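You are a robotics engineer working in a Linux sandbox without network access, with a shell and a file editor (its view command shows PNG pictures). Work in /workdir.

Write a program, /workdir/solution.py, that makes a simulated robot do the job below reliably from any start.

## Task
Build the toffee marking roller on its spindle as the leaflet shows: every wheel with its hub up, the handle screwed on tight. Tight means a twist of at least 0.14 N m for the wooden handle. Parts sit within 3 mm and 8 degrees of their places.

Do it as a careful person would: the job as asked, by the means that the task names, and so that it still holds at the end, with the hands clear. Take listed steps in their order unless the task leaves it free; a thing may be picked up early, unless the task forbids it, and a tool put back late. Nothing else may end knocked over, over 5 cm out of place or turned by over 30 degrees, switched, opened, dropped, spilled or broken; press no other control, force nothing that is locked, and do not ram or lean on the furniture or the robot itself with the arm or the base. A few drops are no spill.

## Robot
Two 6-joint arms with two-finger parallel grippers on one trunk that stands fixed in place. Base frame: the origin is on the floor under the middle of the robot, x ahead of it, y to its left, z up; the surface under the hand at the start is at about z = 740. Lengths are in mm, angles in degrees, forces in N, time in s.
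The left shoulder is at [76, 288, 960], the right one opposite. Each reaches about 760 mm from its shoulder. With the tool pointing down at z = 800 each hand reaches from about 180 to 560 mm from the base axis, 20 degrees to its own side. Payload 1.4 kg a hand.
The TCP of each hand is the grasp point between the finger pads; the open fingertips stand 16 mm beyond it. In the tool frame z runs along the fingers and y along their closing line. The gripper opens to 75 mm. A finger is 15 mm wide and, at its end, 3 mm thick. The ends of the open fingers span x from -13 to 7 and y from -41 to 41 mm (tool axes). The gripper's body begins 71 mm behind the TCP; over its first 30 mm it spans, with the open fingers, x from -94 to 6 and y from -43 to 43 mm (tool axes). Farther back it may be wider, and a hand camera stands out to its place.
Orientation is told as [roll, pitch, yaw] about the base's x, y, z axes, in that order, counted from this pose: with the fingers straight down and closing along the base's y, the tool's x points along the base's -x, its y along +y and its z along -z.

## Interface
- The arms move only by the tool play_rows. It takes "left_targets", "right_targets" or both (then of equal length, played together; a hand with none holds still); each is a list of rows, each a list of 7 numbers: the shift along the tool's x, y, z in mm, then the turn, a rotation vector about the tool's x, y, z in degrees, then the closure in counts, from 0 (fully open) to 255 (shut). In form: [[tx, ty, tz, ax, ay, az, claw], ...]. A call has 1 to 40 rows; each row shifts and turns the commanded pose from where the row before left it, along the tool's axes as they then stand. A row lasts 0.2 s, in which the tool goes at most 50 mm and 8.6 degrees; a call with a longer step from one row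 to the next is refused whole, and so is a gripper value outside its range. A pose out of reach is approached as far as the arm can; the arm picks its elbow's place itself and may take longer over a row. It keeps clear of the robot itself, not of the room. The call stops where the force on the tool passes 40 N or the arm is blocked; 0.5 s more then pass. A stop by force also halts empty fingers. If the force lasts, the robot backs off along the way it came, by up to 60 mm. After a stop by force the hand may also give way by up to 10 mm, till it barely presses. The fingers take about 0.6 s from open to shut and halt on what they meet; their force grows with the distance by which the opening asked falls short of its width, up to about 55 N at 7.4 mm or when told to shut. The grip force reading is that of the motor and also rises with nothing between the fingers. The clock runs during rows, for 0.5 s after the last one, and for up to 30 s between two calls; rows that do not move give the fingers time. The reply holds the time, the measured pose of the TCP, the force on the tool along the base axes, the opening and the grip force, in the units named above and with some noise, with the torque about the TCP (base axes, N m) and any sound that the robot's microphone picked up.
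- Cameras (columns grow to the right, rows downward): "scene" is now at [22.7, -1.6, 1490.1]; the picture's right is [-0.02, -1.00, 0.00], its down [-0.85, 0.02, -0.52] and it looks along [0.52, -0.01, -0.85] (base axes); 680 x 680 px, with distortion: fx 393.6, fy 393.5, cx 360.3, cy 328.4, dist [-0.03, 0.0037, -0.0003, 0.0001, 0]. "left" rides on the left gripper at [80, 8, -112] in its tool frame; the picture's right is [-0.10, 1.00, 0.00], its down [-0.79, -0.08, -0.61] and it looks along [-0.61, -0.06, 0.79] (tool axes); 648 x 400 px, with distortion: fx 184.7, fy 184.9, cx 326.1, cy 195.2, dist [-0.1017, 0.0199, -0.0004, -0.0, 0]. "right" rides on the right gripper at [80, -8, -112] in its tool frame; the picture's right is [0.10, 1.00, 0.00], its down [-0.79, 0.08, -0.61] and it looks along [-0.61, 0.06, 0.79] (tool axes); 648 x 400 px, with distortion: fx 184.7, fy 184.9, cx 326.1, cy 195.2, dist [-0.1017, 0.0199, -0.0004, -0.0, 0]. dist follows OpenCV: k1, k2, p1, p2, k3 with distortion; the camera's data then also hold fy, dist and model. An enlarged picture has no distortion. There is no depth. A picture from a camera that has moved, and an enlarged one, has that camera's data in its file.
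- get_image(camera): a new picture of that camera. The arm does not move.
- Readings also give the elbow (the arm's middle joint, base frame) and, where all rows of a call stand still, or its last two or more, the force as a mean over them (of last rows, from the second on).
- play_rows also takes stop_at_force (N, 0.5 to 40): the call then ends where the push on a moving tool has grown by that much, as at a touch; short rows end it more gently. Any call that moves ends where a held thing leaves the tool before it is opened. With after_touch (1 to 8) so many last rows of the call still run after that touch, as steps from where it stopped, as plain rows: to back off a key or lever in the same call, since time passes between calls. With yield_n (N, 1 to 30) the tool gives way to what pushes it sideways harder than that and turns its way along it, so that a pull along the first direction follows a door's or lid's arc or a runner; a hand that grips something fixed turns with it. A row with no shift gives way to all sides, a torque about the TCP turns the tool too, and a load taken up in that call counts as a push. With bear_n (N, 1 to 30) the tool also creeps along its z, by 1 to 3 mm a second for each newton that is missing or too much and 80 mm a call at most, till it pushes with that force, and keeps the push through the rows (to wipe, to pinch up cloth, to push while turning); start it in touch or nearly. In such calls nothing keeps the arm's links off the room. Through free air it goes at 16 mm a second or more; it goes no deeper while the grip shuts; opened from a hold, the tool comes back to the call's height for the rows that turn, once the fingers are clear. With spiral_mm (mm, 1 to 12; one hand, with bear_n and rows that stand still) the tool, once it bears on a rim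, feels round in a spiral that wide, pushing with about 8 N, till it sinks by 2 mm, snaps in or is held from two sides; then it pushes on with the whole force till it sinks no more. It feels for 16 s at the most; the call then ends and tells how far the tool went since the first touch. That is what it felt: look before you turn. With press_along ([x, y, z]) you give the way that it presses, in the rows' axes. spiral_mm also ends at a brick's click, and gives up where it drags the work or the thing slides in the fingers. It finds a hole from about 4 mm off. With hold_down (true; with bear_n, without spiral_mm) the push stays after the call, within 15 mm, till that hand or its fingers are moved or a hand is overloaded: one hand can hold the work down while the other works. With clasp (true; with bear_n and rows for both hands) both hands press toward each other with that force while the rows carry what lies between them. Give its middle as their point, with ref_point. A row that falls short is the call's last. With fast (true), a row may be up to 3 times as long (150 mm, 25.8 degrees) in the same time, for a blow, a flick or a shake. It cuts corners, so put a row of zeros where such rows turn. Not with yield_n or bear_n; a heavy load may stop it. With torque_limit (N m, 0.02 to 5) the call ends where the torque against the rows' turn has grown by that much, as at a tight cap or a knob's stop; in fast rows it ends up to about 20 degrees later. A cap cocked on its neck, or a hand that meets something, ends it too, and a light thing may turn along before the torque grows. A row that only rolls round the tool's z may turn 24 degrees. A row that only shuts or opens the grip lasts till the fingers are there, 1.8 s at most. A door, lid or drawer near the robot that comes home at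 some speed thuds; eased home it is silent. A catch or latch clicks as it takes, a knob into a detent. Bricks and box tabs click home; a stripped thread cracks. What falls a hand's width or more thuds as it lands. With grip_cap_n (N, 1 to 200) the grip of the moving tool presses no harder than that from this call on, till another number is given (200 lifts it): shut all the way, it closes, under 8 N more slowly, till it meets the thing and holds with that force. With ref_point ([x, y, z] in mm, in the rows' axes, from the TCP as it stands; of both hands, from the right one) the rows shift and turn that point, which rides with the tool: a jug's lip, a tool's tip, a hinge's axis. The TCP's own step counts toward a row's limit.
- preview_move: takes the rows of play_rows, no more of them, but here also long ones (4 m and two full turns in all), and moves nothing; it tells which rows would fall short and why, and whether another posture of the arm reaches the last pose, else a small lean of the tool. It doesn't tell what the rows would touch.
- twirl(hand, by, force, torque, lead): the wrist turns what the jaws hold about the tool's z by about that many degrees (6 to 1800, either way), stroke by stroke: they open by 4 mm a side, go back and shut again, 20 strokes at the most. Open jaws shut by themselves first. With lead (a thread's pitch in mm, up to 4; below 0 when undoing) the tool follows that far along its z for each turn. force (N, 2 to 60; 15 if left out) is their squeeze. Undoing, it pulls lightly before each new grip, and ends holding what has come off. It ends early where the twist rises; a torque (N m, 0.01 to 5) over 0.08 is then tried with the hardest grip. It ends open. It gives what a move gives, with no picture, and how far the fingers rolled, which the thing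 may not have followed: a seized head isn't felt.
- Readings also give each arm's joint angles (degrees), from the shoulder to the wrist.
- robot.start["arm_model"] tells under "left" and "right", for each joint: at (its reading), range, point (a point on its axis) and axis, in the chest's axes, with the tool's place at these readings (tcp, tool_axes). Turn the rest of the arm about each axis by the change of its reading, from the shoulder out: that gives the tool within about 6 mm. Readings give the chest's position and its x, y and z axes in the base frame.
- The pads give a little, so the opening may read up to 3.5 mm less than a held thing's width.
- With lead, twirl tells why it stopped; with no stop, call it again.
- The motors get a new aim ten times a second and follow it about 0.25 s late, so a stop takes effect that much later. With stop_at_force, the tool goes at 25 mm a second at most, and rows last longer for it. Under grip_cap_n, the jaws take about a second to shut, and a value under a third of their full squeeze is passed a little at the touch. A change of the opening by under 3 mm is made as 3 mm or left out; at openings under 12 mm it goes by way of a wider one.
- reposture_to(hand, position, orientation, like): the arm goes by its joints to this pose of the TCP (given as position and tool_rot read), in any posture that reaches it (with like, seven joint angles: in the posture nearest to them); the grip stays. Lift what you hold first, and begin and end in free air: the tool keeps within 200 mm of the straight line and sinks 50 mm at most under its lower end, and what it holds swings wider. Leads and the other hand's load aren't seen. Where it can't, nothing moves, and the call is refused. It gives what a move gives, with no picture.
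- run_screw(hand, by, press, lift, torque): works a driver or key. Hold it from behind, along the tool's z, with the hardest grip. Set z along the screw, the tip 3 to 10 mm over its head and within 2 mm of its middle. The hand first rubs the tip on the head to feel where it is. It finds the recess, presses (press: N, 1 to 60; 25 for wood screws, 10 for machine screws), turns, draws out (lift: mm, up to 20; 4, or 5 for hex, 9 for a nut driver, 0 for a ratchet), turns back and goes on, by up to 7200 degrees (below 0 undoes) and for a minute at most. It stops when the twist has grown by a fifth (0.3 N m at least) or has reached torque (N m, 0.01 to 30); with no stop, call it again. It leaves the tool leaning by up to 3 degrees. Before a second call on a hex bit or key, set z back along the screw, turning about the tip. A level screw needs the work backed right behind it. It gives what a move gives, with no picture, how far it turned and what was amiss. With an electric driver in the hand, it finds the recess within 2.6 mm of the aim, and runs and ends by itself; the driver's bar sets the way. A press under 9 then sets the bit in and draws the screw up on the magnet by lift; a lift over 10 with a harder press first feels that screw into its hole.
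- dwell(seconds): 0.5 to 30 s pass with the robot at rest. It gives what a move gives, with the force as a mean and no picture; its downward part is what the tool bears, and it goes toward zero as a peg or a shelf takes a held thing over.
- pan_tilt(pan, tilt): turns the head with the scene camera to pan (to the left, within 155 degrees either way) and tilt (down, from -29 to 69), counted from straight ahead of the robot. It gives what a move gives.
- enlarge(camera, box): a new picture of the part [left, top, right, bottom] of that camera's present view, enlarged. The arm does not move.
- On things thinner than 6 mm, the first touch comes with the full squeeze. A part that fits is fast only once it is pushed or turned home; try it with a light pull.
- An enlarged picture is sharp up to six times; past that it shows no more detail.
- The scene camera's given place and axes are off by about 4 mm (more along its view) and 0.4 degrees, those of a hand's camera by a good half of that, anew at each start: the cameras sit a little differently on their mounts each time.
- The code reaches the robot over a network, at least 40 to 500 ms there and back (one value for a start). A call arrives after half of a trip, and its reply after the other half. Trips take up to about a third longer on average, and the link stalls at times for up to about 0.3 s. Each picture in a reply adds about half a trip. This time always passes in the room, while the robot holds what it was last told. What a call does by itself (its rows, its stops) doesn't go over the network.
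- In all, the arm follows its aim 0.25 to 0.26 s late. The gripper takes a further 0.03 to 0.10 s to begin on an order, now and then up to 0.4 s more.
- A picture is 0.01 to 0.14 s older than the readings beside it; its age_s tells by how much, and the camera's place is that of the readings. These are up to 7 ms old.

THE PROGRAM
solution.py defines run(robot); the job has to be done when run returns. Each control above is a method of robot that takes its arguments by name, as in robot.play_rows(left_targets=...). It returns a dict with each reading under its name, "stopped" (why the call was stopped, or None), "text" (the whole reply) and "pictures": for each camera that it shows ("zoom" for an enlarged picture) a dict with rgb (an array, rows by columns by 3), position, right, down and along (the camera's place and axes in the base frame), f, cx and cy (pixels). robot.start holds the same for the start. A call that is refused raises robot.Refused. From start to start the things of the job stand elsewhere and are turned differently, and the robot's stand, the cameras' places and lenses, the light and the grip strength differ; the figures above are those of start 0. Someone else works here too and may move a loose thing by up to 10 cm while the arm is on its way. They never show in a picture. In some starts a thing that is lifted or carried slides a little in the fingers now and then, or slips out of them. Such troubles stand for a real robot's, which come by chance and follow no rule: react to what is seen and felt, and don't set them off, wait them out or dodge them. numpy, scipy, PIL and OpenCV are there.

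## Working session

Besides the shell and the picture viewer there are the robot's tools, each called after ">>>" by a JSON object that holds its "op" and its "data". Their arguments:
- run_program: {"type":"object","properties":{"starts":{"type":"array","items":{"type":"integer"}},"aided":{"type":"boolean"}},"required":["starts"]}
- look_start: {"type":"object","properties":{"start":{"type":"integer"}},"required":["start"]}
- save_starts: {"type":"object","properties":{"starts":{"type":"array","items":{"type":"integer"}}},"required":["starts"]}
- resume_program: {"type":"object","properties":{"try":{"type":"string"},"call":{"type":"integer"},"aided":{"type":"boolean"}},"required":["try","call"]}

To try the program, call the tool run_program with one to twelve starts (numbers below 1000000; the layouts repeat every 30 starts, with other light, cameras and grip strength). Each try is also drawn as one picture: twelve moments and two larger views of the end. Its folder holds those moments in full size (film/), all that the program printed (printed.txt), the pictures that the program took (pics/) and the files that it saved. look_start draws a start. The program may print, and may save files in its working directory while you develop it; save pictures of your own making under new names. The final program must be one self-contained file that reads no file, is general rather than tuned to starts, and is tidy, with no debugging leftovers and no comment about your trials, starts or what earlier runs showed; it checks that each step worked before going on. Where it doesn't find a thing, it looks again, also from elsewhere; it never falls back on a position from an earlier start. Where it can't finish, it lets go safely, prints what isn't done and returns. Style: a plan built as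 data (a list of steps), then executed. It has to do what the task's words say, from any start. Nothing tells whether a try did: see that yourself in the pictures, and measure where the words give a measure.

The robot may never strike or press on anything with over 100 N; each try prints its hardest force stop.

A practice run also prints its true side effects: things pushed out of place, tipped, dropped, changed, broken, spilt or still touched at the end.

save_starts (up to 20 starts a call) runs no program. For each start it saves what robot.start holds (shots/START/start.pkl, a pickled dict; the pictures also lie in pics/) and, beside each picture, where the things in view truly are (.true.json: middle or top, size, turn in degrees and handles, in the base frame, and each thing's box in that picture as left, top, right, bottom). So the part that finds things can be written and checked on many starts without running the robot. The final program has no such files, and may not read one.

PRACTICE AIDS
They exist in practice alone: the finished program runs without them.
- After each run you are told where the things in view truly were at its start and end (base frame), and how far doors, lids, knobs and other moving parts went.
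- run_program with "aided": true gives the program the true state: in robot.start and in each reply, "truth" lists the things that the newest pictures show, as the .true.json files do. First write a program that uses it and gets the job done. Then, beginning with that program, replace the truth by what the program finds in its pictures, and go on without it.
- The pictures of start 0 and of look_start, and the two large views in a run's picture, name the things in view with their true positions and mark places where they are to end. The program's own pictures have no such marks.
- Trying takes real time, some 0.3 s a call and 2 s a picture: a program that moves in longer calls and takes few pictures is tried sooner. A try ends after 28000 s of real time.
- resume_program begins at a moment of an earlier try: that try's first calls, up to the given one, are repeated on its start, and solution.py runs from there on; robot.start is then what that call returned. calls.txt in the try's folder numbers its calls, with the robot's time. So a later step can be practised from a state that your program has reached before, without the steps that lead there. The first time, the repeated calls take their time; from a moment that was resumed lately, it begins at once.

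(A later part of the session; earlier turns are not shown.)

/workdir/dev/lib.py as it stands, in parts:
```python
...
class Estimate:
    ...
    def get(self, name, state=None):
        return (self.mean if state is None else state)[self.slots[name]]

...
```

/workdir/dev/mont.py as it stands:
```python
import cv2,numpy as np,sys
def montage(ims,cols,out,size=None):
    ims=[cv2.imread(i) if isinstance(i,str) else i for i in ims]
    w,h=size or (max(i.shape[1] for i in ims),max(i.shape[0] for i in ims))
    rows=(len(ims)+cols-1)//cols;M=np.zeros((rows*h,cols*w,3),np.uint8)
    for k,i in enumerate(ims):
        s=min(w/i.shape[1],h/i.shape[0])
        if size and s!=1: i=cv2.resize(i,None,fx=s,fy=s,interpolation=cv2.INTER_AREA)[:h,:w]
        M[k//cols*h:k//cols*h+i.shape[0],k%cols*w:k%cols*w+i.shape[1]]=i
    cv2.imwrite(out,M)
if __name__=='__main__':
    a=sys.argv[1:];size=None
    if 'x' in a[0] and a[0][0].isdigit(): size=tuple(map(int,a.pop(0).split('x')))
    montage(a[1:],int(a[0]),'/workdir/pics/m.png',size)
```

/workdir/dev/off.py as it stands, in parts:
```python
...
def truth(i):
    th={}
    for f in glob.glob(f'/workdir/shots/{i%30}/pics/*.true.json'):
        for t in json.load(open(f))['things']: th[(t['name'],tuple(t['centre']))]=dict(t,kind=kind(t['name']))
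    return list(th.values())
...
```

```bash
cd /workdir/src; cat i_builder.py
```

```text
# ---------------------------------------------------------------------------------------------
# The skills
# ---------------------------------------------------------------------------------------------

NAMES = {"wheel": "marking wheel", "red": "long red spacer", "blue": "short blue spacer",
         "collar": "steel collar", "handle": "wooden handle"}
WIDTH = {"wheel": 24, "red": 24, "blue": 24, "collar": 32, "handle": 24}  # where they are gripped
HEAD_POSES = [(0, 55), (8, 48), (-8, 60)]
CALIBRATION_POSES = [  # of the left tool from the stand, mirrored for the right: x, y, z, azimuth, tilt
    (-110, 230, 160, -15, 0), (-150, 240, 110, -45, 35), (-60, 150, 130, 10, 35), (-20, 250, 110, -70, 30),
    (-130, 120, 170, -10, 45), (0, 200, 150, -25, 20), (-40, 280, 170, -50, 45)]
PIVOT_GRIP, SCREW_GRIP, FULL_GRIP = 8, 18, 200
TIGHT = 0.3  # N m as read: the 0.14 that is asked, with room for the friction of the joints


@dataclass
class Errand:
    """A part that has left the table: how it was taken and held, and how it was brought to the spindle."""
    part: Part
    grasp: Grasp
    hold: Hold
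    azimuth: float = None
    aim: np.ndarray = None


class Builder:
    def __init__(self, robot):
        self.link, self.estimate = Link(robot), Estimate(robot.start)
        self.bench = Bench(self.link, self.estimate)
        self.arms = {hand: Arm(hand, self.link, self.estimate) for hand in SIDE}
        self.spacers, self.errand, self.tried = [], None, []

    # ----- getting about

    def other(self, arm):
        return self.arms["left" if arm.hand == "right" else "right"]

    def apart(self, arm, others=()):
        """The gap of an arm to the other one, as that stands and at further joint angles."""
        other, tool_balls = self.other(arm), arm.tool_balls()
        theirs = np.vstack([arm_balls(other.hand, q, other.tool_balls()) for q in (other.joints, *others)])

        def gap(q):
            ours = arm_balls(arm.hand, q, tool_balls)
            return (cdist(ours[:, :3], theirs[:, :3]) - ours[:, 3:] - theirs[:, 3]).min() - 5

        return gap

    def gap(self, arm, others=()):
        to_room, to_arm = clearance(arm.hand, self.bench.room(), arm.tool_balls()), self.apart(arm, others)
        return lambda q: min(to_room(q), to_arm(q))

    def go(self, arm, pose, then=None):
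        """Takes an arm through the room to a pose; an idle other arm makes way if it has to."""
        goals, other = [inverse(arm.hand, *goal) for goal in (pose, then or pose)], self.other(arm)
        if min(map(margin, goals)) < 2:
            raise Trouble(f"the {arm.hand} arm does not reach there")
        if abs(goals[0] - arm.joints).max() < 2:
            return
        path = min(map(self.apart(arm), goals)) > 18 and find_route(arm.hand, arm.joints, goals[0], self.gap(arm))
        if not path and not other.hold and not self.parked(other):
            self.park(other)
            path = find_route(arm.hand, arm.joints, goals[0], self.gap(arm))
        if not path:
            raise Trouble(f"there is no free way for the {arm.hand} arm")
        arm.follow(path, every=3)
        arm.anchor()

    @staticmethod
    def parking_pose(arm):
        return np.array([260, 230 * SIDE[arm.hand], 1230]), tool_axes(0, 65)

    def parked(self, arm):
        return norm(arm.tool[0] - self.parking_pose(arm)[0]) < 50

    def park(self, arm):
        if not self.parked(arm):
            path = find_route(arm.hand, arm.joints, inverse(arm.hand, *self.parking_pose(arm)), self.gap(arm))
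            if path is None:
                raise Trouble(f"there is no free way back for the {arm.hand} arm")
            arm.follow(path, every=3)

    def raise_arms(self):
        """Gets both arms up and out of the head's view."""
        for arm in self.arms.values():
            arm.follow(joint_path(arm.joints, inverse(arm.hand, *self.parking_pose(arm))), every=3)

    def clear_hands(self):
        for arm in sorted(self.arms.values(), key=lambda arm: norm(arm.tool[0] - self.bench.tip), reverse=True):
            self.park(arm)

    # ----- looking

    def find_stand_and_leaflet(self):
        for pan, tilt in HEAD_POSES:
            self.link.call("pan_tilt", pan=pan, tilt=tilt)
            if self.bench.find_stand() and (spacers := self.bench.read_leaflet()):
                self.spacers = spacers
                return
        raise Trouble("the stand or the leaflet was not found")

    def survey(self):
        """Looks over the table with the head, and more closely if something is missing."""
        self.clear_hands()
        for side in (1, -1):
            self.bench.scan("scene", self.bench.stand + (40, 205 * side, 0), 270)
        for x, y in itertools.product((150, -110), (0, 270, -270)):
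            if self.bench.missing():
                self.bench.scan("scene", self.bench.stand + (x, y, 0), 165)

    def search(self):
        """Looks behind the stand with the hands' cameras for what the head does not see."""
        for arm, x in itertools.product(self.arms.values(), (130, 270)):
            if self.bench.missing():
                spot = self.bench.stand + (x, 0, 0)
                pose = Chooser(self.bench).vantage(arm.hand, spot, 170, self.gap(arm), lambda azimuth: abs(azimuth) / 3)
                if pose:
                    arm.grip(75)
                    self.go(arm, pose)
                    self.bench.scan(arm.hand, spot, 100, arm.fingers(3))

    def learn_fingers(self, arm):
        """Finds where the hand's camera sits from how it sees the open fingertips."""
        view = self.bench.zoom(arm.hand, [arm.point((6, y, z)) for y in (-62, 62) for z in (30, -10)])
        (tcp, axes), sightings = view.tool, []
        for side in (-1, 1):
            tip, root = finger(side, arm.opening)
            fit = locate(view, Shape([tip]), axes, tcp, 9, [(root, axes, tcp, 1.0)])
            corner = CORNER + (0, side * (arm.opening / 2 + 0.5), 0)
            if fit.score > 0.4:
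                sightings.append(Sighting("tool", corner, view.project(fit.values + axes @ corner), 0.6))
        return len(self.estimate.learn(view, sightings)) == 2

    def learn_spindle(self, arm):
        """Ties the arm to the spindle by a look at the whole stand from beside its tip."""
        bench = self.bench
        pose = Chooser(bench).vantage(arm.hand, bench.tip, 10, self.gap(arm), lambda azimuth: 0)
        if pose:
            self.go(arm, pose)
            view = bench.zoom(arm.hand, corners(bench.stand + 140 * UP, (40, 40, 145)))
            grid = side_grid(view, bench.stand, 12, 12, 1.0)
            score, seen = fit_stand(view, grid, arm.fingers(3) + bench.part_screens())
            return score > 0.4 and len(bench.learn_stand(view, *seen)) == 2
        return False

    def calibrate(self, hand):
        """Learns the errors of an arm and its camera by looking at the parts from several poses."""
        arm, side, fingers_known, good_views = self.arms[hand], SIDE[hand], False, 0
        arm.grip(75)
        for x, y, z, azimuth, tilt in CALIBRATION_POSES:
            pose = self.bench.stand + (x, side * y, z), tool_axes(side * azimuth, tilt)
            if good_views < 5 and ease(hand, [pose], self.gap(arm), 30) is not None:
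                self.go(arm, pose)
                fingers_known = fingers_known or self.learn_fingers(arm)
                good_views += self.bench.take_bearings(self.bench.picture(hand)) >= 2
        spindle_known = self.learn_spindle(arm)
        self.park(arm)
        if not fingers_known or good_views + spindle_known < 2:
            raise Trouble(f"the {hand} arm could not be calibrated")

    def look_at(self, arm, part):
        """Checks with the hand's camera that a part is where it was, and learns from the sight."""
        bench = self.bench
        place, size = bench.place(part), max(RADIUS[part.kind], HEIGHT[part.kind] / 2)
        view = bench.zoom(arm.hand, corners(place + part.middle, (size + 8, size + 8, 20)))
        screens = arm.fingers() + bench.part_screens(skip=part) + STAND.screens(EYE, bench.stand, 2)
        find = refit_part(view, Find(part.kind, place, part.yaw, 0.0), screens)
        if not looks_right(view, find, screens):
            bench.parts.remove(part)
            raise Trouble(f"the {NAMES[part.kind]} is no longer where it was")
        part.yaw = find.yaw
        bench.learn_part(view, part, find.place)

    # ----- taking and setting down

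    def untried(self, ways, what):
        """The best of some ways (merit, hand, azimuth, anything), shunning those like the ones already tried."""
        def merit(way):
            return way[0] - 15 * sum((what, way[1]) == old[:2] and abs(wrap(way[2] - old[2])) < 15 for old in self.tried)

        best = max(ways, key=merit)
        self.tried.append((what, *best[1:3]))
        return best

    @staticmethod
    def grips(arm, kind):
        return abs(arm.opening - WIDTH[kind]) < 5.5

    def check_grip(self, arm, kind):
        if not self.grips(arm, kind):
            raise Trouble(f"the {NAMES[kind]} is not in the fingers")

    def pick(self, part, grasp):
        arm, bench = self.arms[grasp.hand], self.bench

        def pose(height):
            return raised(grasp.pose(bench.place(part), part.yaw), height)

        arm.grip(jaw_gap(part.kind), grip_cap_n=FULL_GRIP)
        self.go(arm, pose(HOVER), then=pose(0))
        self.look_at(arm, part)
        arm.glide(pose(16))
        self.look_at(arm, part)
        arm.settle(pose(4), grasp.pinch, (2, 2, 2.5), 1.2)
        for _ in range(3):
            arm.settle(pose(0), grasp.pinch, (1.5, 1.5, 1.6), 1.2)
            self.look_at(arm, part)
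            if abs(arm.point(grasp.pinch) - pose(0)[0] - pose(0)[1] @ grasp.pinch).max() < 2.6:
                break
        else:
            raise Trouble(f"the fingers did not get around the {NAMES[part.kind]}")
        arm.grip(0)
        hold = grasp.hold(bench.place(part), part.yaw) if grasp.lean else hold_at(part.kind, bench.pose(part), arm.tool)
        bench.parts.remove(part)
        self.check_grip(arm, part.kind)
        arm.hold = hold.centred()
        self.errand = Errand(part, grasp, arm.hold)
        arm.glide(raised(arm.tool, HOVER))
        self.check_grip(arm, part.kind)

    def set_down(self, arm, to_mount):
        """Puts the held part on a free spot of the table."""
        part = self.errand.part
        way = Chooser(self.bench).setting_down(part, self.errand.grasp, to_mount)
        if way is None:
            raise Trouble(f"there is no free spot for the {NAMES[part.kind]}")
        spot, yaw, there = way
        pose = there.pose(spot, yaw)
        self.go(arm, raised(pose, HOVER), then=pose)
        arm.glide(raised(pose, 10))
        arm.settle(raised(pose, 1.5), there.pinch, (4, 4, 1.6), 1.5, 8)
        self.let_go(arm, 50)
        self.errand = None
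        arm.glide(raised(arm.tool, HOVER))
        self.survey()

    @staticmethod
    def let_go(arm, opening):
        arm.hold = None
        arm.grip(opening, grip_cap_n=FULL_GRIP)

    def fetch(self, kind):
        """Takes a part so that it can be mounted, moving it to a better place first if need be; gives the arm."""
        bench = self.bench
        for _ in range(3):
            if not any(part.kind == kind for part in bench.parts):
                self.survey()
                self.search()
            chooser, parts = Chooser(bench), [part for part in bench.parts if part.kind == kind]
            if not parts:
                raise Trouble(f"no {NAMES[kind]} was found")
            direct = [(part, grasp) for part in parts for grasp in chooser.direct(part, bench.place(part), part.yaw)]
            ways = direct or [(part, grasp) for part in parts for grasp in chooser.any_grasps(part)]
            if not ways:
                raise Trouble(f"no hand gets at the {NAMES[kind]}")
            *_, part, grasp = self.untried([(grasp.merit, grasp.hand, grasp.azimuth, part, grasp)
                                            for part, grasp in ways], "grasp")
            self.pick(part, grasp)
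            if direct:
                return self.arms[grasp.hand]
            self.set_down(self.arms[grasp.hand], to_mount=True)
        raise Trouble(f"the {NAMES[kind]} could not be brought within reach")

    # ----- mounting

    def post_watcher(self, arm, azimuth):
        """Brings the other hand's camera to look at the tip from across; gives the hands that can look."""
        watcher, tip, chooser = self.other(arm), self.bench.tip, Chooser(self.bench)
        poses = lowering(arm.hold.upright(tip, azimuth), chooser.depth)
        later = [q for pose in (*poses, backed_off(poses[-1])) if (q := inverse(arm.hand, *pose)) is not None]
        watcher.grip(75)
        pose = chooser.vantage(watcher.hand, tip, 45, self.gap(watcher, later),
                               lambda its: 40 * abs(cos_sin(its - azimuth)[1]))
        if pose is None:
            self.park(watcher)
            return [arm.hand]
        self.go(watcher, pose)
        return [arm.hand, watcher.hand]

    def sight_mismatch(self, camera, arm):
        """From one camera: its level axis, the held part's fit, and the rod's shift and score."""
        bench, kind = self.bench, arm.hold.kind
        axes, foot = arm.hold.part_pose(arm.tool)
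        reach = RADIUS[kind] + 6
        view = bench.zoom(camera, [*corners(foot + HEIGHT[kind] / 2 * UP, (reach, reach, HEIGHT[kind] / 2 + 6)),
                                   bench.tip - 45 * UP])
        fingers = arm.fingers(1.0 if camera == arm.hand else 2.5) + self.other(arm).fingers(3)
        held = fit_from_side(view, SHAPES[kind], axes, foot, 7 if camera == arm.hand else 12, 9, fingers)
        foot = foot + side_axes(view, foot)[:, :2] @ held.values[:2]
        screens = fingers + SHAPES[kind].screens(axes, foot, 2) + bench.stack_screens(2)
        return side_axes(view, bench.tip)[:, 0], held, *find_rod(view, bench.tip, screens)

    def find_aim(self, arm, cameras):
        """The point to which the held part's foot has to go to meet the rod; corrects the hold by the way."""
        hold, tool = arm.hold, arm.tool
        axes, foot = hold.part_pose(tool)
        rows, shifts, leans, sunk = [], [], [], 0.0
        for camera in cameras:
            across, held, rod_shift, rod_score = self.sight_mismatch(camera, arm)
            if held.score > 0.3 and rod_score > 0.5:
                rows.append(across)
                shifts.append(rod_shift - held.values[0])
                leans.append(held.values[2])
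                sunk += held.values[1] * (camera == arm.hand)
        if not rows:
            raise Trouble(f"the {NAMES[hold.kind]} and the rod were not seen together")
        rows = np.array(rows)
        shift, lean = (np.linalg.solve(rows.T @ rows + doubt * EYE, rows.T @ seen)
                       for seen, doubt in ((shifts, 0.005), (leans, 0.3)))
        arm.hold = hold_at(hold.kind, (turn(np.cross(UP, lean)) @ axes, foot + sunk * UP), tool)
        return self.bench.tip + shift

    def engage(self, arm):
        """Brings the held part onto the spindle's tip."""
        errand, kind, tip = self.errand, arm.hold.kind, self.bench.tip
        ways = [(merit, arm.hand, azimuth) for merit, azimuth in Chooser(self.bench).mountings(arm.hand, arm.hold)]
        if not ways:
            self.set_down(arm, to_mount=True)
            raise Trouble(f"the {NAMES[kind]} cannot be mounted as it was held")
        azimuth = self.untried(ways, "mounting")[2]
        errand.azimuth, errand.aim = azimuth, tip
        self.go(arm, arm.hold.upright(tip + OVER_TIP * UP, azimuth))
        cameras = self.post_watcher(arm, azimuth)
        self.check_grip(arm, kind)
        aim = self.find_aim(arm, cameras)
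        arm.glide(arm.hold.upright(aim + 10 * UP, azimuth))
        for _ in range(4):
            arm.settle(arm.hold.upright(aim + 6 * UP, azimuth), arm.hold.foot, (0.7, 0.7, 2))
            aim = self.find_aim(arm, cameras)
            if norm((arm.point(arm.hold.foot) - aim)[:2]) < 1.2:
                break
        else:
            raise Trouble(f"the {NAMES[kind]} did not line up with the rod")
        errand.hold, errand.aim = arm.hold, aim
        arm.settle(arm.hold.upright(aim - 5 * UP, azimuth), arm.hold.foot, (1, 1, 3), tries=4)
        self.check_grip(arm, kind)

    def seen_on_spindle(self, arm, kind, slack=0):
        """Whether a hand's camera shows a part on the next seat of the spindle, or up to slack above it."""
        bench = self.bench
        foot, reach = bench.stand + (bench.seat + slack / 2) * UP, RADIUS[kind] + 8
        view = bench.zoom(arm.hand, corners(foot + HEIGHT[kind] / 2 * UP, (reach, reach, HEIGHT[kind] / 2 + 12)))
        screens = arm.fingers(2) + Shape([ROD]).screens(EYE, bench.stand)
        fit = fit_from_side(view, SHAPES[kind], EYE, foot, 7, 10 + slack / 2, screens)
        return fit.score > 0.3 and abs(fit.values[1]) < 5 + slack / 2

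    def landed(self, arm, kind):
        """Whether a part that left the fingers is on the spindle; if it is not, it has to be on the table."""
        seat = self.bench.stand + self.bench.seat * UP
        for looker in (arm, self.other(arm)) if self.errand.aim is not None else ():
            if pose := Chooser(self.bench).vantage(looker.hand, seat, 50, self.gap(looker), lambda azimuth: 0):
                looker.grip(75)
                self.go(looker, pose)
                if self.seen_on_spindle(looker, kind, slack=12 * (kind == "handle")):
                    return True
        self.survey()
        self.search()
        if kind in self.bench.missing():
            raise Trouble(f"the {NAMES[kind]} is lost")
        return False

    def slide_on(self, arm):
        """Takes the part down the rod and lets it go just above its seat."""
        errand, kind = self.errand, arm.hold.kind
        first, *rest = lowering(arm.hold.upright(errand.aim, errand.azimuth), Chooser(self.bench).depth)
        arm.glide(first)
        if arm.tool[0][2] > first[0][2] + 10:
            raise Trouble(f"the {NAMES[kind]} did not go down the rod")
        arm.hold = None
        if rest:
            arm.grip(0, grip_cap_n=PIVOT_GRIP)
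            arm.glide(*rest)
        self.let_go(arm, 50)
        arm.glide(backed_off(arm.tool))
        if not self.seen_on_spindle(arm, kind):
            raise Trouble(f"the {NAMES[kind]} is not seen on its seat")

    def screw_on(self, arm):
        """Screws the handle on stroke by stroke, with a grip so light that it cams open when it is tight."""
        hold, aim = self.errand.hold, self.errand.aim
        start = hold.upright(aim - 12 * UP, self.errand.azimuth)
        self.park(self.other(arm))
        if not arm.hold:
            arm.grip(55)
            self.go(arm, backed_off(start))
        arm.glide(start)
        arm.hold, start = None, raised(start, arm.tool[0][2] - start[0][2])
        for _ in range(32):
            arm.grip(0, grip_cap_n=SCREW_GRIP)
            closed = arm.opening
            if closed < 15:
                raise Trouble("the handle is not in the fingers")
            for angle in np.arange(30, STROKE + 1, 30):
                arm.glide(*[swung(start, aim, back - angle) for back in (20, 10, 0)], every=2)
                closed = min(closed, arm.opening)
                if arm.opening > closed + 1.5 and abs(self.link.reading[arm.hand + "_ft_torque"][2]) > TIGHT:
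                    self.let_go(arm, 55)
                    arm.glide(backed_off(arm.tool))
                    if not self.seen_on_spindle(arm, "handle"):
                        raise Trouble("the handle is not seen down on the collar")
                    return
            arm.grip(48)
            arm.glide(*[swung(start, aim, -angle) for angle in np.arange(STROKE - 10, -1, -10)], every=2)
        raise Trouble("the handle did not get tight")

    def mount(self, kind):
        """Puts a part on the spindle, going on from wherever an earlier attempt has left it."""
        arm = self.errand and self.arms[self.errand.grasp.hand]
        if not arm or arm.hold or not self.landed(arm, kind):
            if not (arm and arm.hold):
                self.errand = None
                arm = self.fetch(kind)
            self.engage(arm)
            if kind != "handle":
                self.slide_on(arm)
        if kind == "handle":
            self.screw_on(arm)
        self.bench.stack.append(kind)
        self.errand, self.tried = None, []

    # ----- after a trouble

    def get_clear(self, arm):
        """Takes a hand that was interrupted into free air; it keeps a part that it still carries."""
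        if not (arm.hold and self.grips(arm, arm.hold.kind)):
            self.let_go(arm, max(arm.opening, 37 if arm.tool[0][2] < TABLE + 60 else 55))
        x, y, z = arm.point(arm.hold.foot if arm.hold else CORNER) - self.bench.tip
        if math.hypot(x, y) < 35 and z < 80:
            arm.glide(raised(arm.tool, max(OVER_TIP - z, 0)) if arm.hold else backed_off(arm.tool))
        elif arm.tool[0][2] < TABLE + 50:
            arm.glide(raised(arm.tool, HOVER))

    def recover(self):
        """Frees the hands and, unless a part is on its way, looks over the table again."""
        if self.bench.leaflet is not None:
            for arm in self.arms.values():
                self.get_clear(arm)
            if not self.errand:
                self.survey()

    def withdraw(self):
        """Puts down what is held and takes the hands away."""
        if self.bench.leaflet is not None:
            for arm in self.arms.values():
                if arm.hold:
                    self.set_down(arm, to_mount=False)
            self.clear_hands()
```

```bash
cd /workdir/src; cat j_main.py; cat ../dev/p1.py; cat ../dev/tr.sh; cat ../dev/ev.py; ls ../shots | head -50 | tr '\n' ' '
```

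```text
# ---------------------------------------------------------------------------------------------
# The plan
# ---------------------------------------------------------------------------------------------

ATTEMPTS = 6


@dataclass
class Step:
    text: str
    skill: object
    arguments: tuple = ()


PREPARATION = [
    Step("raise the arms", Builder.raise_arms),
    Step("find the stand and read the leaflet", Builder.find_stand_and_leaflet),
    Step("find the parts", Builder.survey),
    Step("calibrate the left arm", Builder.calibrate, ("left",)),
    Step("calibrate the right arm", Builder.calibrate, ("right",)),
    Step("look for hidden parts", Builder.search),
]
WITHDRAWAL = Step("take the hands away", Builder.withdraw)


def assembly(spacers):
    """The leaflet's steps: wheels with its spacers between them, then the collar and the handle."""
    kinds = ["wheel", *itertools.chain(*[(spacer, "wheel") for spacer in spacers]), "collar"]
    return [*[Step(f"slide on a {NAMES[kind]}", Builder.mount, (kind,)) for kind in kinds],
            Step("screw the handle on tight", Builder.mount, ("handle",))]


def attempt(skill, *arguments):
    """Runs a skill and tells whether it worked."""
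    try:
        skill(*arguments)
    except (Trouble, ArithmeticError, ValueError, TypeError, cv2.error) as trouble:
        print("Trouble:", trouble)
        return False
    return True


def execute(builder, steps):
    """Does the steps in order, recovering between attempts; gives those that are not done."""
    for index, step in enumerate(steps):
        for _ in range(ATTEMPTS):
            if attempt(step.skill, builder, *step.arguments):
                break
            attempt(builder.recover)
        else:
            return steps[index:]
    return []


def run(robot):
    builder = Builder(robot)
    undone = execute(builder, PREPARATION)
    if undone:
        undone.append(Step("build the roller", None))
    else:
        undone = execute(builder, assembly(builder.spacers))
    undone += execute(builder, [WITHDRAWAL])
    print("Not done: " + "; ".join(step.text for step in undone) if undone else "The roller is built.")
from off import *
import time,sys
class L: pass
def bench_for(i):
    r=start(i);l=L();l.reading=r;e=Estimate(r);b=Bench(l,e);T=truth(i)
    S=[t['centre'][:2] for t in T if t['kind']=='spindle'] or [[530,-50]];e.add('spindle',S[0],[1,1])
    b.leaflet=rot_z(0)@LEAFLET_LEAN,b.stand+(215,160,0)
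    for j,t in enumerate(T):
        if t['kind'] in HEIGHT:
            p=Part(f"{t['kind']} {j}",t['kind'],t['yaw']+180 if t['kind']=='handle' else None);e.add(p.name,t['centre'][:2],[1,1]);b.parts.append(p)
    return b
ORDER='wheel red wheel blue wheel blue wheel red wheel collar handle'.split()
if __name__=='__main__':
  for i in map(int,sys.argv[1:]) if sys.argv[1:] else range(30):
    b=bench_for(i);out=[];t=time.time()
    for k in ORDER:
        c=Chooser(b);P=[p for p in b.parts if p.kind==k]
        if not P: out.append('none');b.stack.append(k);continue
        W=sorted([(w,p) for p in P for w in c.direct(p,b.place(p),p.yaw)],key=lambda w:-w[0].merit)
        if W:
            w,p=W[0];b.parts.remove(p)
            if w.merit<32: out.append(f'{k[0]}:{w.hand[0]}{w.tilt}:{w.merit:.0f}')
        else:
            W=sorted([(w,p) for p in P for w in c.any_grasps(p)],key=lambda w:-w[0].merit)
            if not W: out.append(f'IMPOSSIBLE {k} {b.place(P[0])}');b.parts.remove(P[0])
            else:
                w,p=W[0];s=c.setting_down(p,w,True);g=clearance(w.hand,b.room(p,False),hand_balls(w.hand,37))(inverse(w.hand,*w.pose(b.place(p),p.yaw)))
                out.append(f'[F {k[0]} {w.hand[0]}{w.tilt},{w.lean},{w.along}:{w.merit:.0f} g{g:.0f} {b.place(p)[:2].astype(int)}->{s and s[0][:2].astype(int)}]');b.parts.remove(p)
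        b.stack.append(k)
    print(i,b.stand[:2].astype(int),*out,f'{time.time()-t:.0f}s',flush=True)
#!/bin/bash
# tr.sh run from to
awk -v a=$2 -v b=$3 '{n=$1;gsub(/[][]/,"",n); if($1 !~ /^\[[0-9]+\]$/ && p || n+0>=a && n+0<=b) {print;p=1} else p=0}' /workdir/runs/$1/trace.txt | sed 's/  */ /g' | cut -c1-170
from off import *
_S={}
def scr(L):
    out=[]
    for p,a,o,g in L:
        k=p.tobytes()
        if k not in _S: _S[k]=Solid(p)
        out.append((_S[k],a,o,g))
    return out
_F={}
def picfile(run,n):
    if run not in _F:
        log=pickle.load(open(f'/workdir/runs/{run}/log.pkl','rb'));fs=[f for f in sorted(glob.glob(f'/workdir/runs/{run}/pics/*.png')) if '/000_' not in f]
        _F[run]=dict(zip([i+1 for i,l in enumerate(log) if l[3]],fs))
    return _F[run][n]
def view_of(run,vs):
    v=loadview(picfile(run,vs['n']),vs['camera']);v.position,v.axes=vs['position'],vs['axes'];return v
def events(run,kind=None): return [e for e in pickle.load(open(f'/workdir/runs/{run}/ev.pkl','rb')) if kind in(None,e[0])]
def side_image(run,e,im=None):
    _,vs,nm,axes,origin,ra,ru,S,val,score=e;v=view_of(run,vs);im=bgr(v) if im is None else im;fr=side_axes(v,origin)
    draw(im,v,SHAPES.get(nm,UPPER_ROD),turn(-val[2]*fr[:,2])@axes,origin+fr[:,:2]@val[:2],scr(S),(0,255,0) if nm!='rod' else(0,0,255),k=1.0001);return im
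def look_image(run,e):
    _,vs,kind,place,yaw,S,score=e;v=view_of(run,vs);im=bgr(v);draw(im,v,SHAPES[kind],*resting_pose(kind,place,yaw),scr(S),k=1.0001);return im
def label(im,t):
    cv2.putText(im,t,(5,22),0,.7,(0,255,255),2);return im
def show(run,ns,cols=3,size=(540,333)):
    ims={}
    for e in events(run):
        n=e[1]['n']
        if n in ns: ims[n]=side_image(run,e,ims.get(n)) if e[0]=='side' else look_image(run,e)
    for n in ns:
        if n not in ims: ims[n]=cv2.imread(picfile(run,n))
    montage([label(ims[n],str(n)) for n in ns],cols,'/workdir/pics/m.png',size)
if __name__=='__main__':
    import sys;show(sys.argv[1],list(map(int,sys.argv[2:])))
0 1 10 11 12 13 14 15 16 17 18 19 2 20 21 22 23 24 25 26 27 28 29 3 4 5 6 7 8 9 
```

```bash
cd /workdir/dev; ls ../runs | grep 021; cat off.py; ./tr.sh 021_start8 0 2000 | grep -n -E "TROUBLE|pick |MOUNT|!!" | head -40
```

```text
021_start10
021_start13
021_start2
021_start24
021_start26
021_start28
021_start3
021_start4
021_start5
021_start6
021_start8
021_start9
from lib import *
import json,glob,pickle,os
from mont import montage
np.set_printoptions(precision=2,suppress=True,linewidth=200)
def loadview(path,camera=None):
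    path=path.replace('.png','');c=json.load(open(path+'.json'));c['rgb']=cv2.imread(path+'.png')[:,:,::-1].copy()
    return View(camera or path.split('_')[-1],c)
def start(i): return pickle.load(open(f'/workdir/shots/{i}/start.pkl','rb'))
def kind(name):
    for k in('wheel','red','blue','collar','handle','spindle','leaflet'):
        if k in name: return k
def truth(i):
    th={}
    for f in glob.glob(f'/workdir/shots/{i%30}/pics/*.true.json'):
        for t in json.load(open(f))['things']: th[(t['name'],tuple(t['centre']))]=dict(t,kind=kind(t['name']))
    return list(th.values())
def runpics(run):
    log=pickle.load(open(run+'/log.pkl','rb'));fs=[f[:-4] for f in sorted(glob.glob(run+'/pics/*.png')) if '/000_' not in f];out=[];last=None
    for n,k,r,p in log:
        if 'left_position' in r: last=r
        if p: out.append((fs[len(out)],k,last,r))
    return out
def rpy2R(r): return rot_z(r[2])@rot_y(r[1])@rot_x(r[0])@TOOL_DOWN
def draw(im,v,shape,R,p,screens=(),col=(0,255,0),k=1,o=(0,0)):
    X,n,_=shape.outline(v,R,p,screens)
    for u in ((v.project(X@R.T+p)-o)+.5)*k-.5: cv2.circle(im,(int(round(u[0])),int(round(u[1]))),1 if k>1 else 0,col,-1)
def bgr(v): return v.rgb[:,:,::-1].copy()
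19:[56] MOUNT wheel
20:[56] pick wheel 0 [352.5 261.9 740. ] right az 63 tilt 45 lean 0 along 0 merit 38
49:[108] MOUNT red
50:[108] pick red 9 [433.6 -55.9 740. ] right az 33 tilt 45 lean 0 along 0 merit 43
79:[146] MOUNT wheel
80:[146] pick wheel 1 [325.8 20.7 740. ] left az -46 tilt 45 lean 0 along 0 merit 44
103:[189] MOUNT blue
104:[189] pick blue 10 [ 506.1 -178.6 740. ] left az -47 tilt 45 lean 0 along 0 merit 44
105:[191] !! play_rows None None ['left hand out of reach, approached as far as the arm can']
106:[191] TROUBLE in go the left arm fell short
107:[191] TROUBLE the left arm fell short
110:[194] TROUBLE in park there is no free way back for the left arm
111:[194] TROUBLE there is no free way back for the left arm
112:[194] MOUNT blue
113:[194] pick blue 10 [ 506.1 -178.6 740. ] right az 47 tilt 45 lean 0 along 0 merit 42
114:[195] TROUBLE in park there is no free way back for the left arm
115:[195] TROUBLE there is no free way back for the left arm
118:[197] TROUBLE in park there is no free way back for the left arm
119:[197] TROUBLE there is no free way back for the left arm
120:[197] MOUNT blue
121:[197] pick blue 10 [ 506.1 -178.6 740. ] right az -1 tilt 45 lean 0 along 0 merit 41
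122:[198] TROUBLE in park there is no free way back for the left arm
123:[198] TROUBLE there is no free way back for the left arm
126:[200] TROUBLE in park there is no free way back for the left arm
127:[200] TROUBLE there is no free way back for the left arm
128:[200] MOUNT blue
129:[200] pick blue 10 [ 506.1 -178.6 740. ] right az 63 tilt 45 lean 0 along 0 merit 41
130:[201] TROUBLE in park there is no free way back for the left arm
131:[201] TROUBLE there is no free way back for the left arm
134:[203] TROUBLE in park there is no free way back for the left arm
135:[203] TROUBLE there is no free way back for the left arm
136:[203] MOUNT blue
137:[203] pick blue 10 [ 506.1 -178.6 740. ] right az -41 tilt 45 lean 0 along 0 merit 40
138:[204] TROUBLE in park there is no free way back for the left arm
139:[204] TROUBLE there is no free way back for the left arm
142:[206] TROUBLE in park there is no free way back for the left arm
143:[206] TROUBLE there is no free way back for the left arm
144:[206] MOUNT blue
145:[206] pick blue 10 [ 506.1 -178.6 740. ] right az 79 tilt 45 lean 0 along 0 merit 40
146:[207] TROUBLE in park there is no free way back for the left arm
```

```bash
cd /workdir/dev; python3 - <<'E'
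import pickle
L=pickle.load(open('../runs/021_start3/log.pkl','rb'))
for i in range(515,523):
    c,k,r,p=L[i]
    print(i,c,{a:(len(b) if isinstance(b,list) else b) for a,b in k.items()},[ (a,b) for a,b in r.items() if 'reach' in a or a=='stopped'], r.get('left_position'),r.get('right_position'),r.get('right_tool_rot'))
E
```

```text
515 enlarge {'camera': 'left', 'box': 4} [('stopped', None)] None None None
516 play_rows {'right_targets': 3} [('stopped', None)] [421.3, 68.6, 1074.8] [476.1, -14.2, 1008.2] [-0.2, -44.5, 34.1]
517 play_rows {'right_targets': 3} [('stopped', None)] [421.3, 68.6, 1074.8] [477.0, -13.8, 1007.1] [-0.2, -44.9, 34.1]
518 play_rows {'right_targets': 1} [('stopped', None)] [421.3, 68.6, 1074.7] [477.5, -14.4, 1007.1] [-0.1, -44.8, 34.0]
519 play_rows {'right_targets': 4} [('stopped', None)] [421.3, 68.6, 1074.7] [476.6, -14.0, 994.6] [-0.3, -45.0, 34.3]
520 play_rows {'right_targets': 1, 'grip_cap_n': 200} [('stopped', None), ('right hand out of reach, approached as far as the arm can', "row 1 (row 1: the arm can't take that pose from this posture; short by 0.0 mm and 3.0 degrees)")] [421.3, 68.7, 1074.7] [476.9, -14.4, 994.1] [-0.2, -44.8, 34.1]
521 play_rows {'left_targets': 1, 'grip_cap_n': 200} [('stopped', None)] [421.3, 68.7, 1074.7] [476.9, -14.4, 994.1] [-0.2, -44.8, 34.1]
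522 reposture_to {'hand': 'right', 'position': 3, 'orientation': 3, 'like': 7} [('stopped', None)] [421.3, 68.7, 1074.6] [476.9, -14.4, 994.1] [-0.2, -44.8, 34.1]
```

```bash
cd /workdir/dev; python3 - <<'E'
import pickle
L=pickle.load(open('../runs/021_start3/log.pkl','rb'))
for i in range(505,526):
    c,k,r,p=L[i]
    if c=='play_rows': print(i,c,[list(map(lambda x:round(x,1),row)) for row in k.get('right_targets',[])][:4],r.get('right_joint angles'),r.get('right_ft_force'),r.get('right_width'))
    else: print(i,c)
L=pickle.load(open('../runs/021_start8/log.pkl','rb'))
for i in range(187,194):
    c,k,r,p=L[i]
    print(i,c,{a:(len(b) if isinstance(b,list) else b) for a,b in k.items()},[ (a,b) for a,b in r.items() if 'reach' in a or a=='stopped'], r.get('left_position'),r.get('left_joint angles'),r.get('right_position'),r.get('right_joint angles'))
E
./tr.sh 021_start3 505 540
```

```text
505 play_rows [[1.4, 0.9, -0.1, -0.2, -1.1, -1.3, 255], [0.5, 0.3, -0.1, -0.0, -0.4, -0.4, 255], [0, 0, 0, 0, 0, 0, 255]] [34.5, 21.9, 0.0, 79.4, 34.8, 90.4, 0.6] [5.2, 4.2, 2.7] 30.7
506 play_rows [[-8.0, 0.1, -6.1, -0.0, -0.7, -0.2, 255], [-2.7, 0.0, -2.0, -0.0, -0.2, -0.1, 255], [0, 0, 0, 0, 0, 0, 255]] [34.5, 21.9, 0.0, 79.2, 34.8, 90.4, 0.3] [0.5, -0.9, -3.2] 30.7
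507 play_rows [[-1.6, -0.9, -1.5, 0.2, -0.3, 1.3, 255], [-0.6, -0.3, -0.5, 0.0, -0.1, 0.4, 255], [0, 0, 0, 0, 0, 0, 255]] [34.5, 21.0, 0.0, 79.3, 34.7, 90.4, 0.5] [2.0, 0.4, -2.5] 30.7
508 play_rows [[10.2, 0.1, 12.9, 0.0, 1.9, 0.1, 255], [3.3, 0.0, 4.3, 0.0, 0.6, 0.0, 255], [0, 0, 0, 0, 0, 0, 255]] [34.6, 21.2, 0.0, 79.0, 34.9, 90.5, 0.4] [-3.1, -2.3, -1.8] 30.7
509 play_rows [[2.8, -0.3, 1.4, 0.0, 0.5, -0.3, 255], [0.9, -0.1, 0.5, 0.0, 0.2, -0.1, 255], [0, 0, 0, 0, 0, 0, 255]] [34.6, 21.2, 0.0, 79.0, 34.9, 90.6, 0.4] [-2.8, -2.6, -2.1] 30.7
510 play_rows [[0.8, 0.0, 0.9, 0.0, 0.1, -0.0, 255], [0.3, 0.0, 0.3, 0.0, 0.0, -0.0, 255], [0, 0, 0, 0, 0, 0, 255]] [34.6, 21.2, 0.0, 79.0, 34.9, 90.6, 0.4] [-2.0, -2.2, -1.1] 30.7
511 play_rows [[0.6, 0.0, 0.8, 0.0, 0.1, -0.0, 255], [0.2, 0.0, 0.3, 0.0, 0.0, -0.0, 255], [0, 0, 0, 0, 0, 0, 255]] [34.6, 21.2, 0.0, 79.0, 34.9, 90.5, 0.4] [-2.5, -1.3, -1.1] 30.7
512 play_rows [[0.6, 0.3, 0.8, 0.0, 0.1, 0.3, 255], [0.2, 0.1, 0.3, 0.0, 0.0, 0.1, 255], [0, 0, 0, 0, 0, 0, 255]] [34.6, 21.4, 0.0, 78.9, 34.9, 90.5, 0.4] [-4.0, -2.5, -1.5] 30.7
513 play_rows [[-4.3, -0.4, -6.3, -0.0, -0.9, -0.5, 255]] [34.6, 21.3, 0.0, 79.0, 34.9, 90.5, 0.4] [-2.2, -1.8, -2.1] 30.7
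514 enlarge
515 enlarge
516 play_rows [[3.8, 0.9, 0.7, -0.1, -1.0, -1.0, 255], [1.3, 0.3, 0.2, -0.0, -0.3, -0.3, 255], [0, 0, 0, 0, 0, 0, 255]] [34.6, 21.1, 0.0, 81.7, 32.6, 90.5, 0.3] [3.9, 2.7, 0.7] 30.7
517 play_rows [[-0.3, -1.1, 0.5, 0.1, -0.4, -0.0, 255], [-0.1, -0.4, 0.2, 0.0, -0.1, -0.0, 255], [0, 0, 0, 0, 0, 0, 255]] [34.6, 21.1, 0.0, 82.1, 31.9, 90.5, 0.3] [5.0, 2.7, 0.8] 30.7
518 play_rows [[3.9, 0.3, 2.6, 0.0, 1.5, 0.8, 255]] [34.5, 21.2, 0.0, 82.0, 32.0, 90.5, 0.4] [1.1, 0.5, -0.6] 30.7
519 play_rows [[0.3, 0.3, 0.1, 0.1, -1.4, -0.9, 255], [4.4, -0.2, 4.3, 0.2, -0.3, -0.2, 255], [0, 0, 0, 0, 0, 0, 255], [0, 0, 0, 0, 0, 0, 255]] [34.6, 21.0, 0.0, 85.2, 28.8, 90.5, 0.2] [4.6, 2.7, 0.8] 30.7
520 play_rows [[0, 0, 0, 0, 0, 0, 85]] [34.5, 21.2, 0.0, 85.0, 29.0, 90.5, 0.3] [-1.1, -0.9, 0.6] 49.7
521 play_rows [] [34.5, 21.2, 0.0, 85.0, 29.0, 90.5, 0.3] [0.3, -0.8, 0.6] 49.7
522 reposture_to
523 play_rows [[0, 0, 0, 0, 0, 0, 68]] [34.5, 21.2, 0.0, 85.0, 29.0, 90.5, 0.3] [0.7, 0.2, -0.1] 54.7
524 play_rows [[-2.3, 0.1, -17.0, 0.1, -1.9, 0.1, 68], [4.3, 0.2, -8.5, 0.1, -0.2, 0.0, 68], [7.3, 0.1, -9.1, 0.1, 0.6, 0.0, 68], [10.3, 0.0, -9.7, 0.1, 1.3, 0.0, 68]] [34.3, 5.8, 0.0, 99.3, 30.1, 90.3, 0.1] [4.4, 1.6, 1.8] 54.7
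525 play_rows [[0, 0, 0, 0, 0, 0, 0]] [34.3, 5.8, 0.0, 99.6, 30.1, 90.4, 0.1] [4.7, 2.0, 2.2] 74.7
187 play_rows {'left_targets': 9} [('stopped', None)] [418.4, 91.5, 911.0] [30.1, 2.0, 0.0, 141.5, -25.5, 89.1, -3.0] [423.2, -21.2, 1082.6] [29.3, 0.5, 0.0, 102.1, 16.3, 62.8, -15.8]
188 enlarge {'camera': 'left', 'box': 4} [('stopped', None)] None None None None
189 play_rows {'left_targets': 1, 'grip_cap_n': 200} [('stopped', None)] [418.0, 91.9, 910.5] [30.1, 1.9, 0.0, 141.6, -25.5, 89.2, -3.0] [423.2, -21.2, 1082.5] [29.3, 0.5, 0.0, 102.1, 16.3, 62.8, -15.8]
190 play_rows {'left_targets': 26} [('stopped', None), ('left hand out of reach, approached as far as the arm can', 'row 20 (row 20: the arm would meet the other arm; short by 23.0 mm and 7.0 degrees)')] [560.3, -134.8, 809.9] [45.5, 67.2, 0.0, 53.9, 6.6, 107.4, -2.9] [423.3, -21.2, 1082.5] [29.3, 0.5, 0.0, 102.1, 16.3, 62.8, -15.8]
191 reposture_to {'hand': 'left', 'position': 3, 'orientation': 3, 'like': 7} [('stopped', None)] [559.4, -133.6, 809.1] [45.4, 67.2, 0.0, 54.1, 6.9, 107.2, -2.9] [423.3, -21.2, 1082.5] [29.3, 0.5, 0.0, 102.1, 16.3, 62.8, -15.8]
192 play_rows {'left_targets': 1, 'grip_cap_n': 200} [('stopped', None)] [559.4, -133.6, 809.0] [45.4, 67.2, 0.0, 54.0, 6.9, 107.2, -2.9] [423.3, -21.2, 1082.5] [29.3, 0.5, 0.0, 102.1, 16.3, 62.8, -15.8]
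193 play_rows {'right_targets': 1, 'grip_cap_n': 200} [('stopped', None)] [559.4, -133.6, 809.0] [45.4, 67.2, 0.0, 54.0, 6.9, 107.2, -2.9] [423.3, -21.2, 1082.5] [29.3, 0.5, 0.0, 102.1, 16.3, 62.8, -15.8]
[505] side left collar [7.2 1.9 1.2] score 0.71 seen 0.56
[505] side left rod [1. 0. 0.] score 1.01 seen 1.00
[505] aim [-5.9 -2.3 0. ] foot-aim [-0.6 -1.1 6.5] tilt 49.4 TRUE [-1. -1. 4.5] 1
[514] settle True 9 [-0.1 -0.8 1.4] [-2.2, -1.8, -2.1]
[515] side right collar [-1.2 -0.6 -0.2] score 0.62 seen 0.90
[515] side right rod [0.6 0. 0. ] score 1.21 seen 1.00
[516] side left collar [7.2 1.5 0. ] score 0.69 seen 0.56
[516] side left rod [1. 0. 0.] score 1.05 seen 1.00
[516] aim [-5.8 -2.5 0. ] foot-aim [-0.3 -0.6 6.8] tilt 49.4 TRUE [0. 0. 5.5] 0
[519] settle True 3 [ 0.1 -0.9 -0.8] [1.1, 0.5, -0.6]
[521] !! play_rows None None ['right hand out of reach, approached as far as the arm can']
[521] TROUBLE in slide_on the right arm fell short
[521] TROUBLE the right arm fell short
[521] get_clear left 74.9 [-63.5 71.6 332.1] False
[522] get_clear right 49.7 [-13.3 -8.1 269.6] False
[525] MOUNT collar
[527] side right collar [ 0.6 0.9 -0.5] score 0.69 seen 0.79
[527] seated True
[527] DONE collar 681.5
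[527] MOUNT handle
[527] pick handle 6 [ 357.3 -109.2 740. ] right az 0 tilt -20 lean 0 along 7 merit 22
[531] look handle 6 0.67 fit-pred [ 1.3 0.5 -0.4] corner-place [ 2. -1.9 47.4] 159.2682870225906
[533] look handle 6 0.65 fit-pred [ 0.2 1. -0.4] corner-place [ 0.7 -0.7 22.9] 159.97062089237133
[535] settle True 2 [1.7 0.1 2.4] [-1.4, 0.1, 0.5]
[539] settle True 4 [-0.4 -0.7 0.2] [-0.5, 0.0, 0.2]
[540] look handle 6 0.70 fit-pred [1.1 0.4 0. ] corner-place [ 0.6 -1.3 6.3] 159.92544918749894
```

```bash
cd /workdir/dev; grep -n -B3 -A6 "not right" ../runs/021_start5/trace.txt | cut -c1-170 | sed 's/  */ /g' | head -80; grep -c "not right" ../runs/02[01]_*/trace.txt
```

```text
113-[191] DONE wheel 242.6
114-[191] MOUNT blue
115-[191] pick blue 10 [ 299.9 -321.6 740. ] left az -69 tilt 45 lean 0 along 0 merit 44
116:[196] not right blue 0.29
117-[196] TROUBLE in look_at the short blue spacer is no longer where it was
118-[196] TROUBLE the short blue spacer is no longer where it was
119-[196] get_clear left 36.5 [-140.2 -320. 58.6] False
120-[197] get_clear right 49.6 [-180. -237.3 490.4] False
121-[200] scan scene ['handle 0~', 'wheel 1', 'wheel 3', 'blue 4', 'collar 5'] missing ['blue']
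122-[201] scan scene ['handle 0~', 'wheel 7', 'red 8', 'blue 11', 'blue 4', 'collar 5'] missing []
123-[201] MOUNT blue
124-[201] pick blue 11 [ 299.8 -321.6 740. ] left az -85 tilt 45 lean 0 along 0 merit 42
125:[205] not right blue 0.31
126-[205] TROUBLE in look_at the short blue spacer is no longer where it was
127-[205] TROUBLE the short blue spacer is no longer where it was
128-[205] get_clear left 36.5 [-140.3 -318.3 56.2] False
129-[206] get_clear right 54.6 [-180.1 -236.9 491.2] False
130-[209] scan scene ['handle 0~', 'wheel 1', 'wheel 3', 'blue 4', 'collar 5'] missing ['blue']
131-[210] scan scene ['handle 0~', 'wheel 7', 'red 8', 'blue 12', 'blue 4', 'collar 5'] missing []
132-[210] MOUNT blue
133-[210] pick blue 12 [ 299.7 -321.6 740. ] left az -53 tilt 45 lean 0 along 0 merit 42
134:[214] not right blue 0.29
135-[214] TROUBLE in look_at the short blue spacer is no longer where it was
136-[214] TROUBLE the short blue spacer is no longer where it was
137-[214] get_clear left 36.5 [-143.8 -320.6 57.9] False
138-[215] get_clear right 54.6 [-180.3 -237. 492.3] False
139-[218] scan scene ['handle 0~', 'wheel 1', 'wheel 3', 'blue 4', 'collar 5'] missing ['blue']
140-[219] scan scene ['handle 0~', 'wheel 7', 'red 8', 'blue 13', 'blue 4', 'collar 5'] missing []
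../runs/020_start1/trace.txt:0
../runs/020_start12/trace.txt:0
../runs/020_start16/trace.txt:0
../runs/020_start7/trace.txt:0
../runs/021_start10/trace.txt:0
../runs/021_start13/trace.txt:1
../runs/021_start2/trace.txt:0
../runs/021_start24/trace.txt:0
../runs/021_start26/trace.txt:0
../runs/021_start28/trace.txt:0
../runs/021_start3/trace.txt:0
../runs/021_start4/trace.txt:0
../runs/021_start5/trace.txt:3
../runs/021_start6/trace.txt:0
../runs/021_start8/trace.txt:0
../runs/021_start9/trace.txt:0
```

```bash
cd /workdir/dev; python3 ev.py 021_start5 196 205 214; ./tr.sh 021_start5 214 245; python3 - <<'E'
from off import *
for t in truth(5): print(t['name'],t['centre'])
E
grep -B3 -A8 "not right" ../runs/021_start13/trace.txt | sed 's/  */ /g'| cut -c1-150
```

```text
[214] not right blue 0.29
[214] TROUBLE in look_at the short blue spacer is no longer where it was
[214] TROUBLE the short blue spacer is no longer where it was
[214] get_clear left 36.5 [-143.8 -320.6 57.9] False
[215] get_clear right 54.6 [-180.3 -237. 492.3] False
[218] scan scene ['handle 0~', 'wheel 1', 'wheel 3', 'blue 4', 'collar 5'] missing ['blue']
[219] scan scene ['handle 0~', 'wheel 7', 'red 8', 'blue 13', 'blue 4', 'collar 5'] missing []
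[219] MOUNT blue
[219] pick blue 13 [ 299.7 -321.6 740. ] right az -69 tilt 45 lean 0 along 0 merit 40
[223] look blue 13 0.59 fit-pred [-0.7 -1.7 0.7] corner-place [ 3.3 1.2 42.5] 
[225] look blue 13 0.56 fit-pred [-0.3 0. 0.8] corner-place [ 3.1 1.3 19.1] 
[227] settle True 2 [-1.5 -0.3 0.5] [-0.4, 0.9, -0.3]
[229] settle True 2 [0.6 0.2 1. ] [0.6, 1.4, 0.2]
[230] look blue 13 0.58 fit-pred [ 0.2 -0.4 0.7] corner-place [0.6 0.3 2.8] 
[232] picked 22.5 [ 7.6 -0. 17.7] 44.7
[237] watcher ['right', 'left'] 39 -58 [-56.6 73.8 59.9]
[238] side right blue [ 1.6 -0.3 -0. ] score 0.70 seen 0.78
[238] side right rod [-2. 0. 0.] score 1.15 seen 1.00
[239] side left blue [-0.6 -0.2 0.2] score 0.84 seen 0.59
[239] side left rod [2. 0. 0.] score 1.43 seen 1.00
[239] aim [ 3.9 -1.3 0. ] foot-aim [-5.2 0.6 20.3] tilt 44.8 TRUE [-5. 1. 19.] 0
[244] settle True 4 [-0.2 -0.1 0.4] [-0.7, -0.3, -0.2]
[245] side right blue [ 1.8 -0.1 -0.2] score 0.68 seen 0.86
[245] side right rod [-3. 0. 0.] score 1.34 seen 1.00
brass marking wheel [440.0, 264.0, 747.0]
long red spacer [373.0, -125.0, 753.0]
brass marking wheel [288.0, 210.0, 747.0]
short blue spacer [547.0, -32.0, 747.0]
brass marking wheel [574.0, -150.0, 747.0]
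short blue spacer [288.0, -325.0, 747.0]
brass marking wheel [465.0, -108.0, 747.0]
long red spacer [247.0, -72.0, 753.0]
brass marking wheel [431.0, 149.0, 747.0]
steel collar [343.0, 37.0, 745.0]
wooden handle [266.0, 40.0, 752.0]
roller spindle [430.0, 0.0, 881.0]
[358] DONE wheel 464.6
[358] MOUNT red
[358] pick red 6 [ 316.4 -250.5 740. ] left az -65 tilt 45 lean 0 along 0 merit 44
[362] not right red 0.04
[362] TROUBLE in look_at the long red spacer is no longer where it was
[362] TROUBLE the long red spacer is no longer where it was
[362] get_clear left 36.6 [-165.7 -292.7 57.2] False
[363] get_clear right 75.1 [-53.2 -76.5 332.3] False
[367] scan scene [] missing ['red']
[368] scan scene ['handle 5~', 'red 11', 'collar 10'] missing []
[368] MOUNT red
[368] pick red 11 [ 261.2 -238.6 740. ] left az -86 tilt 45 lean 0 along 0 merit 43
```

View /workdir/pics/m.png

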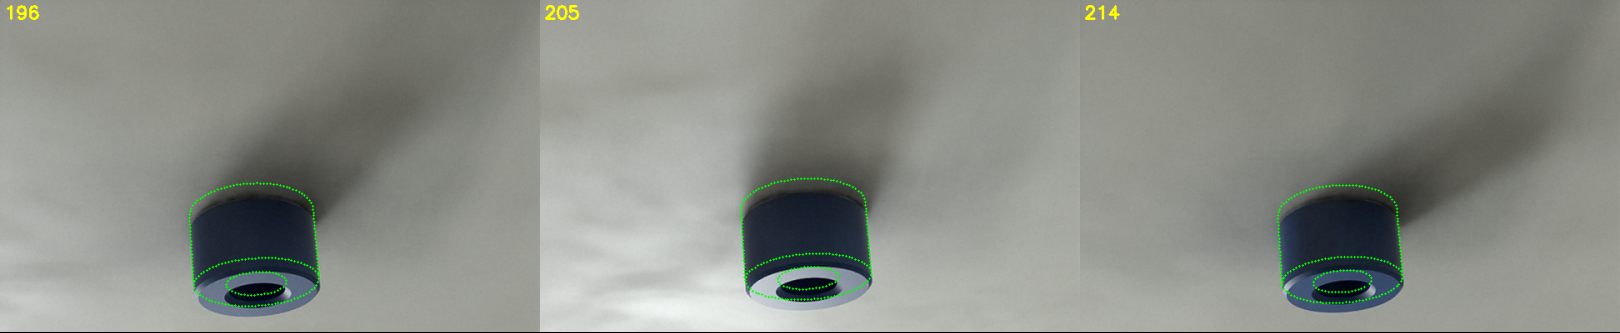

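```bash
cd /workdir/dev; cat e7.py; python3 - <<'E'
import pickle
E=pickle.load(open('../runs/021_start5/ev.pkl','rb'))
for e in E:
    if e[0]=='look' and e[1]['n'] in (196,205,214,223): print(e[1]['n'],e[3],e[6])
E
```

```text
from ev import *
import sys,time
run=sys.argv[1];rng=np.random.default_rng(0)
for e in events(run,'look'):
    _,vs,kind,place,yaw,S,score=e;v=view_of(run,vs);S=scr(S);out=[]
    t=time.time()
    for k in range(3):
        f=refit_part(v,Find(kind,place+rng.normal(size=3)*(3,3,1.5)*(k>0),yaw,0),S)
        out.append(f'{f.score:.2f} {np.round(f.place-place,1)}')
    masks={kind: filled(mask) for kind, mask in colour_masks(v.rgb).items()}
    print(vs['n'],kind,f'{score:.2f} ->',*out,f'col {colour_share(v,masks,v.cover(S),f):.2f}',f'{(time.time()-t)/3:.2f}s')
196 [ 300.23068835 -324.13905848  749.379223  ] 0.28995565533917267
205 [ 299.69753742 -324.18621527  749.7372052 ] 0.3147682812638608
214 [ 299.84978867 -323.60390256  750.05836331] 0.2876372694292363
223 [ 299.00479002 -323.27731813  740.68420019] 0.5881924358887982
```

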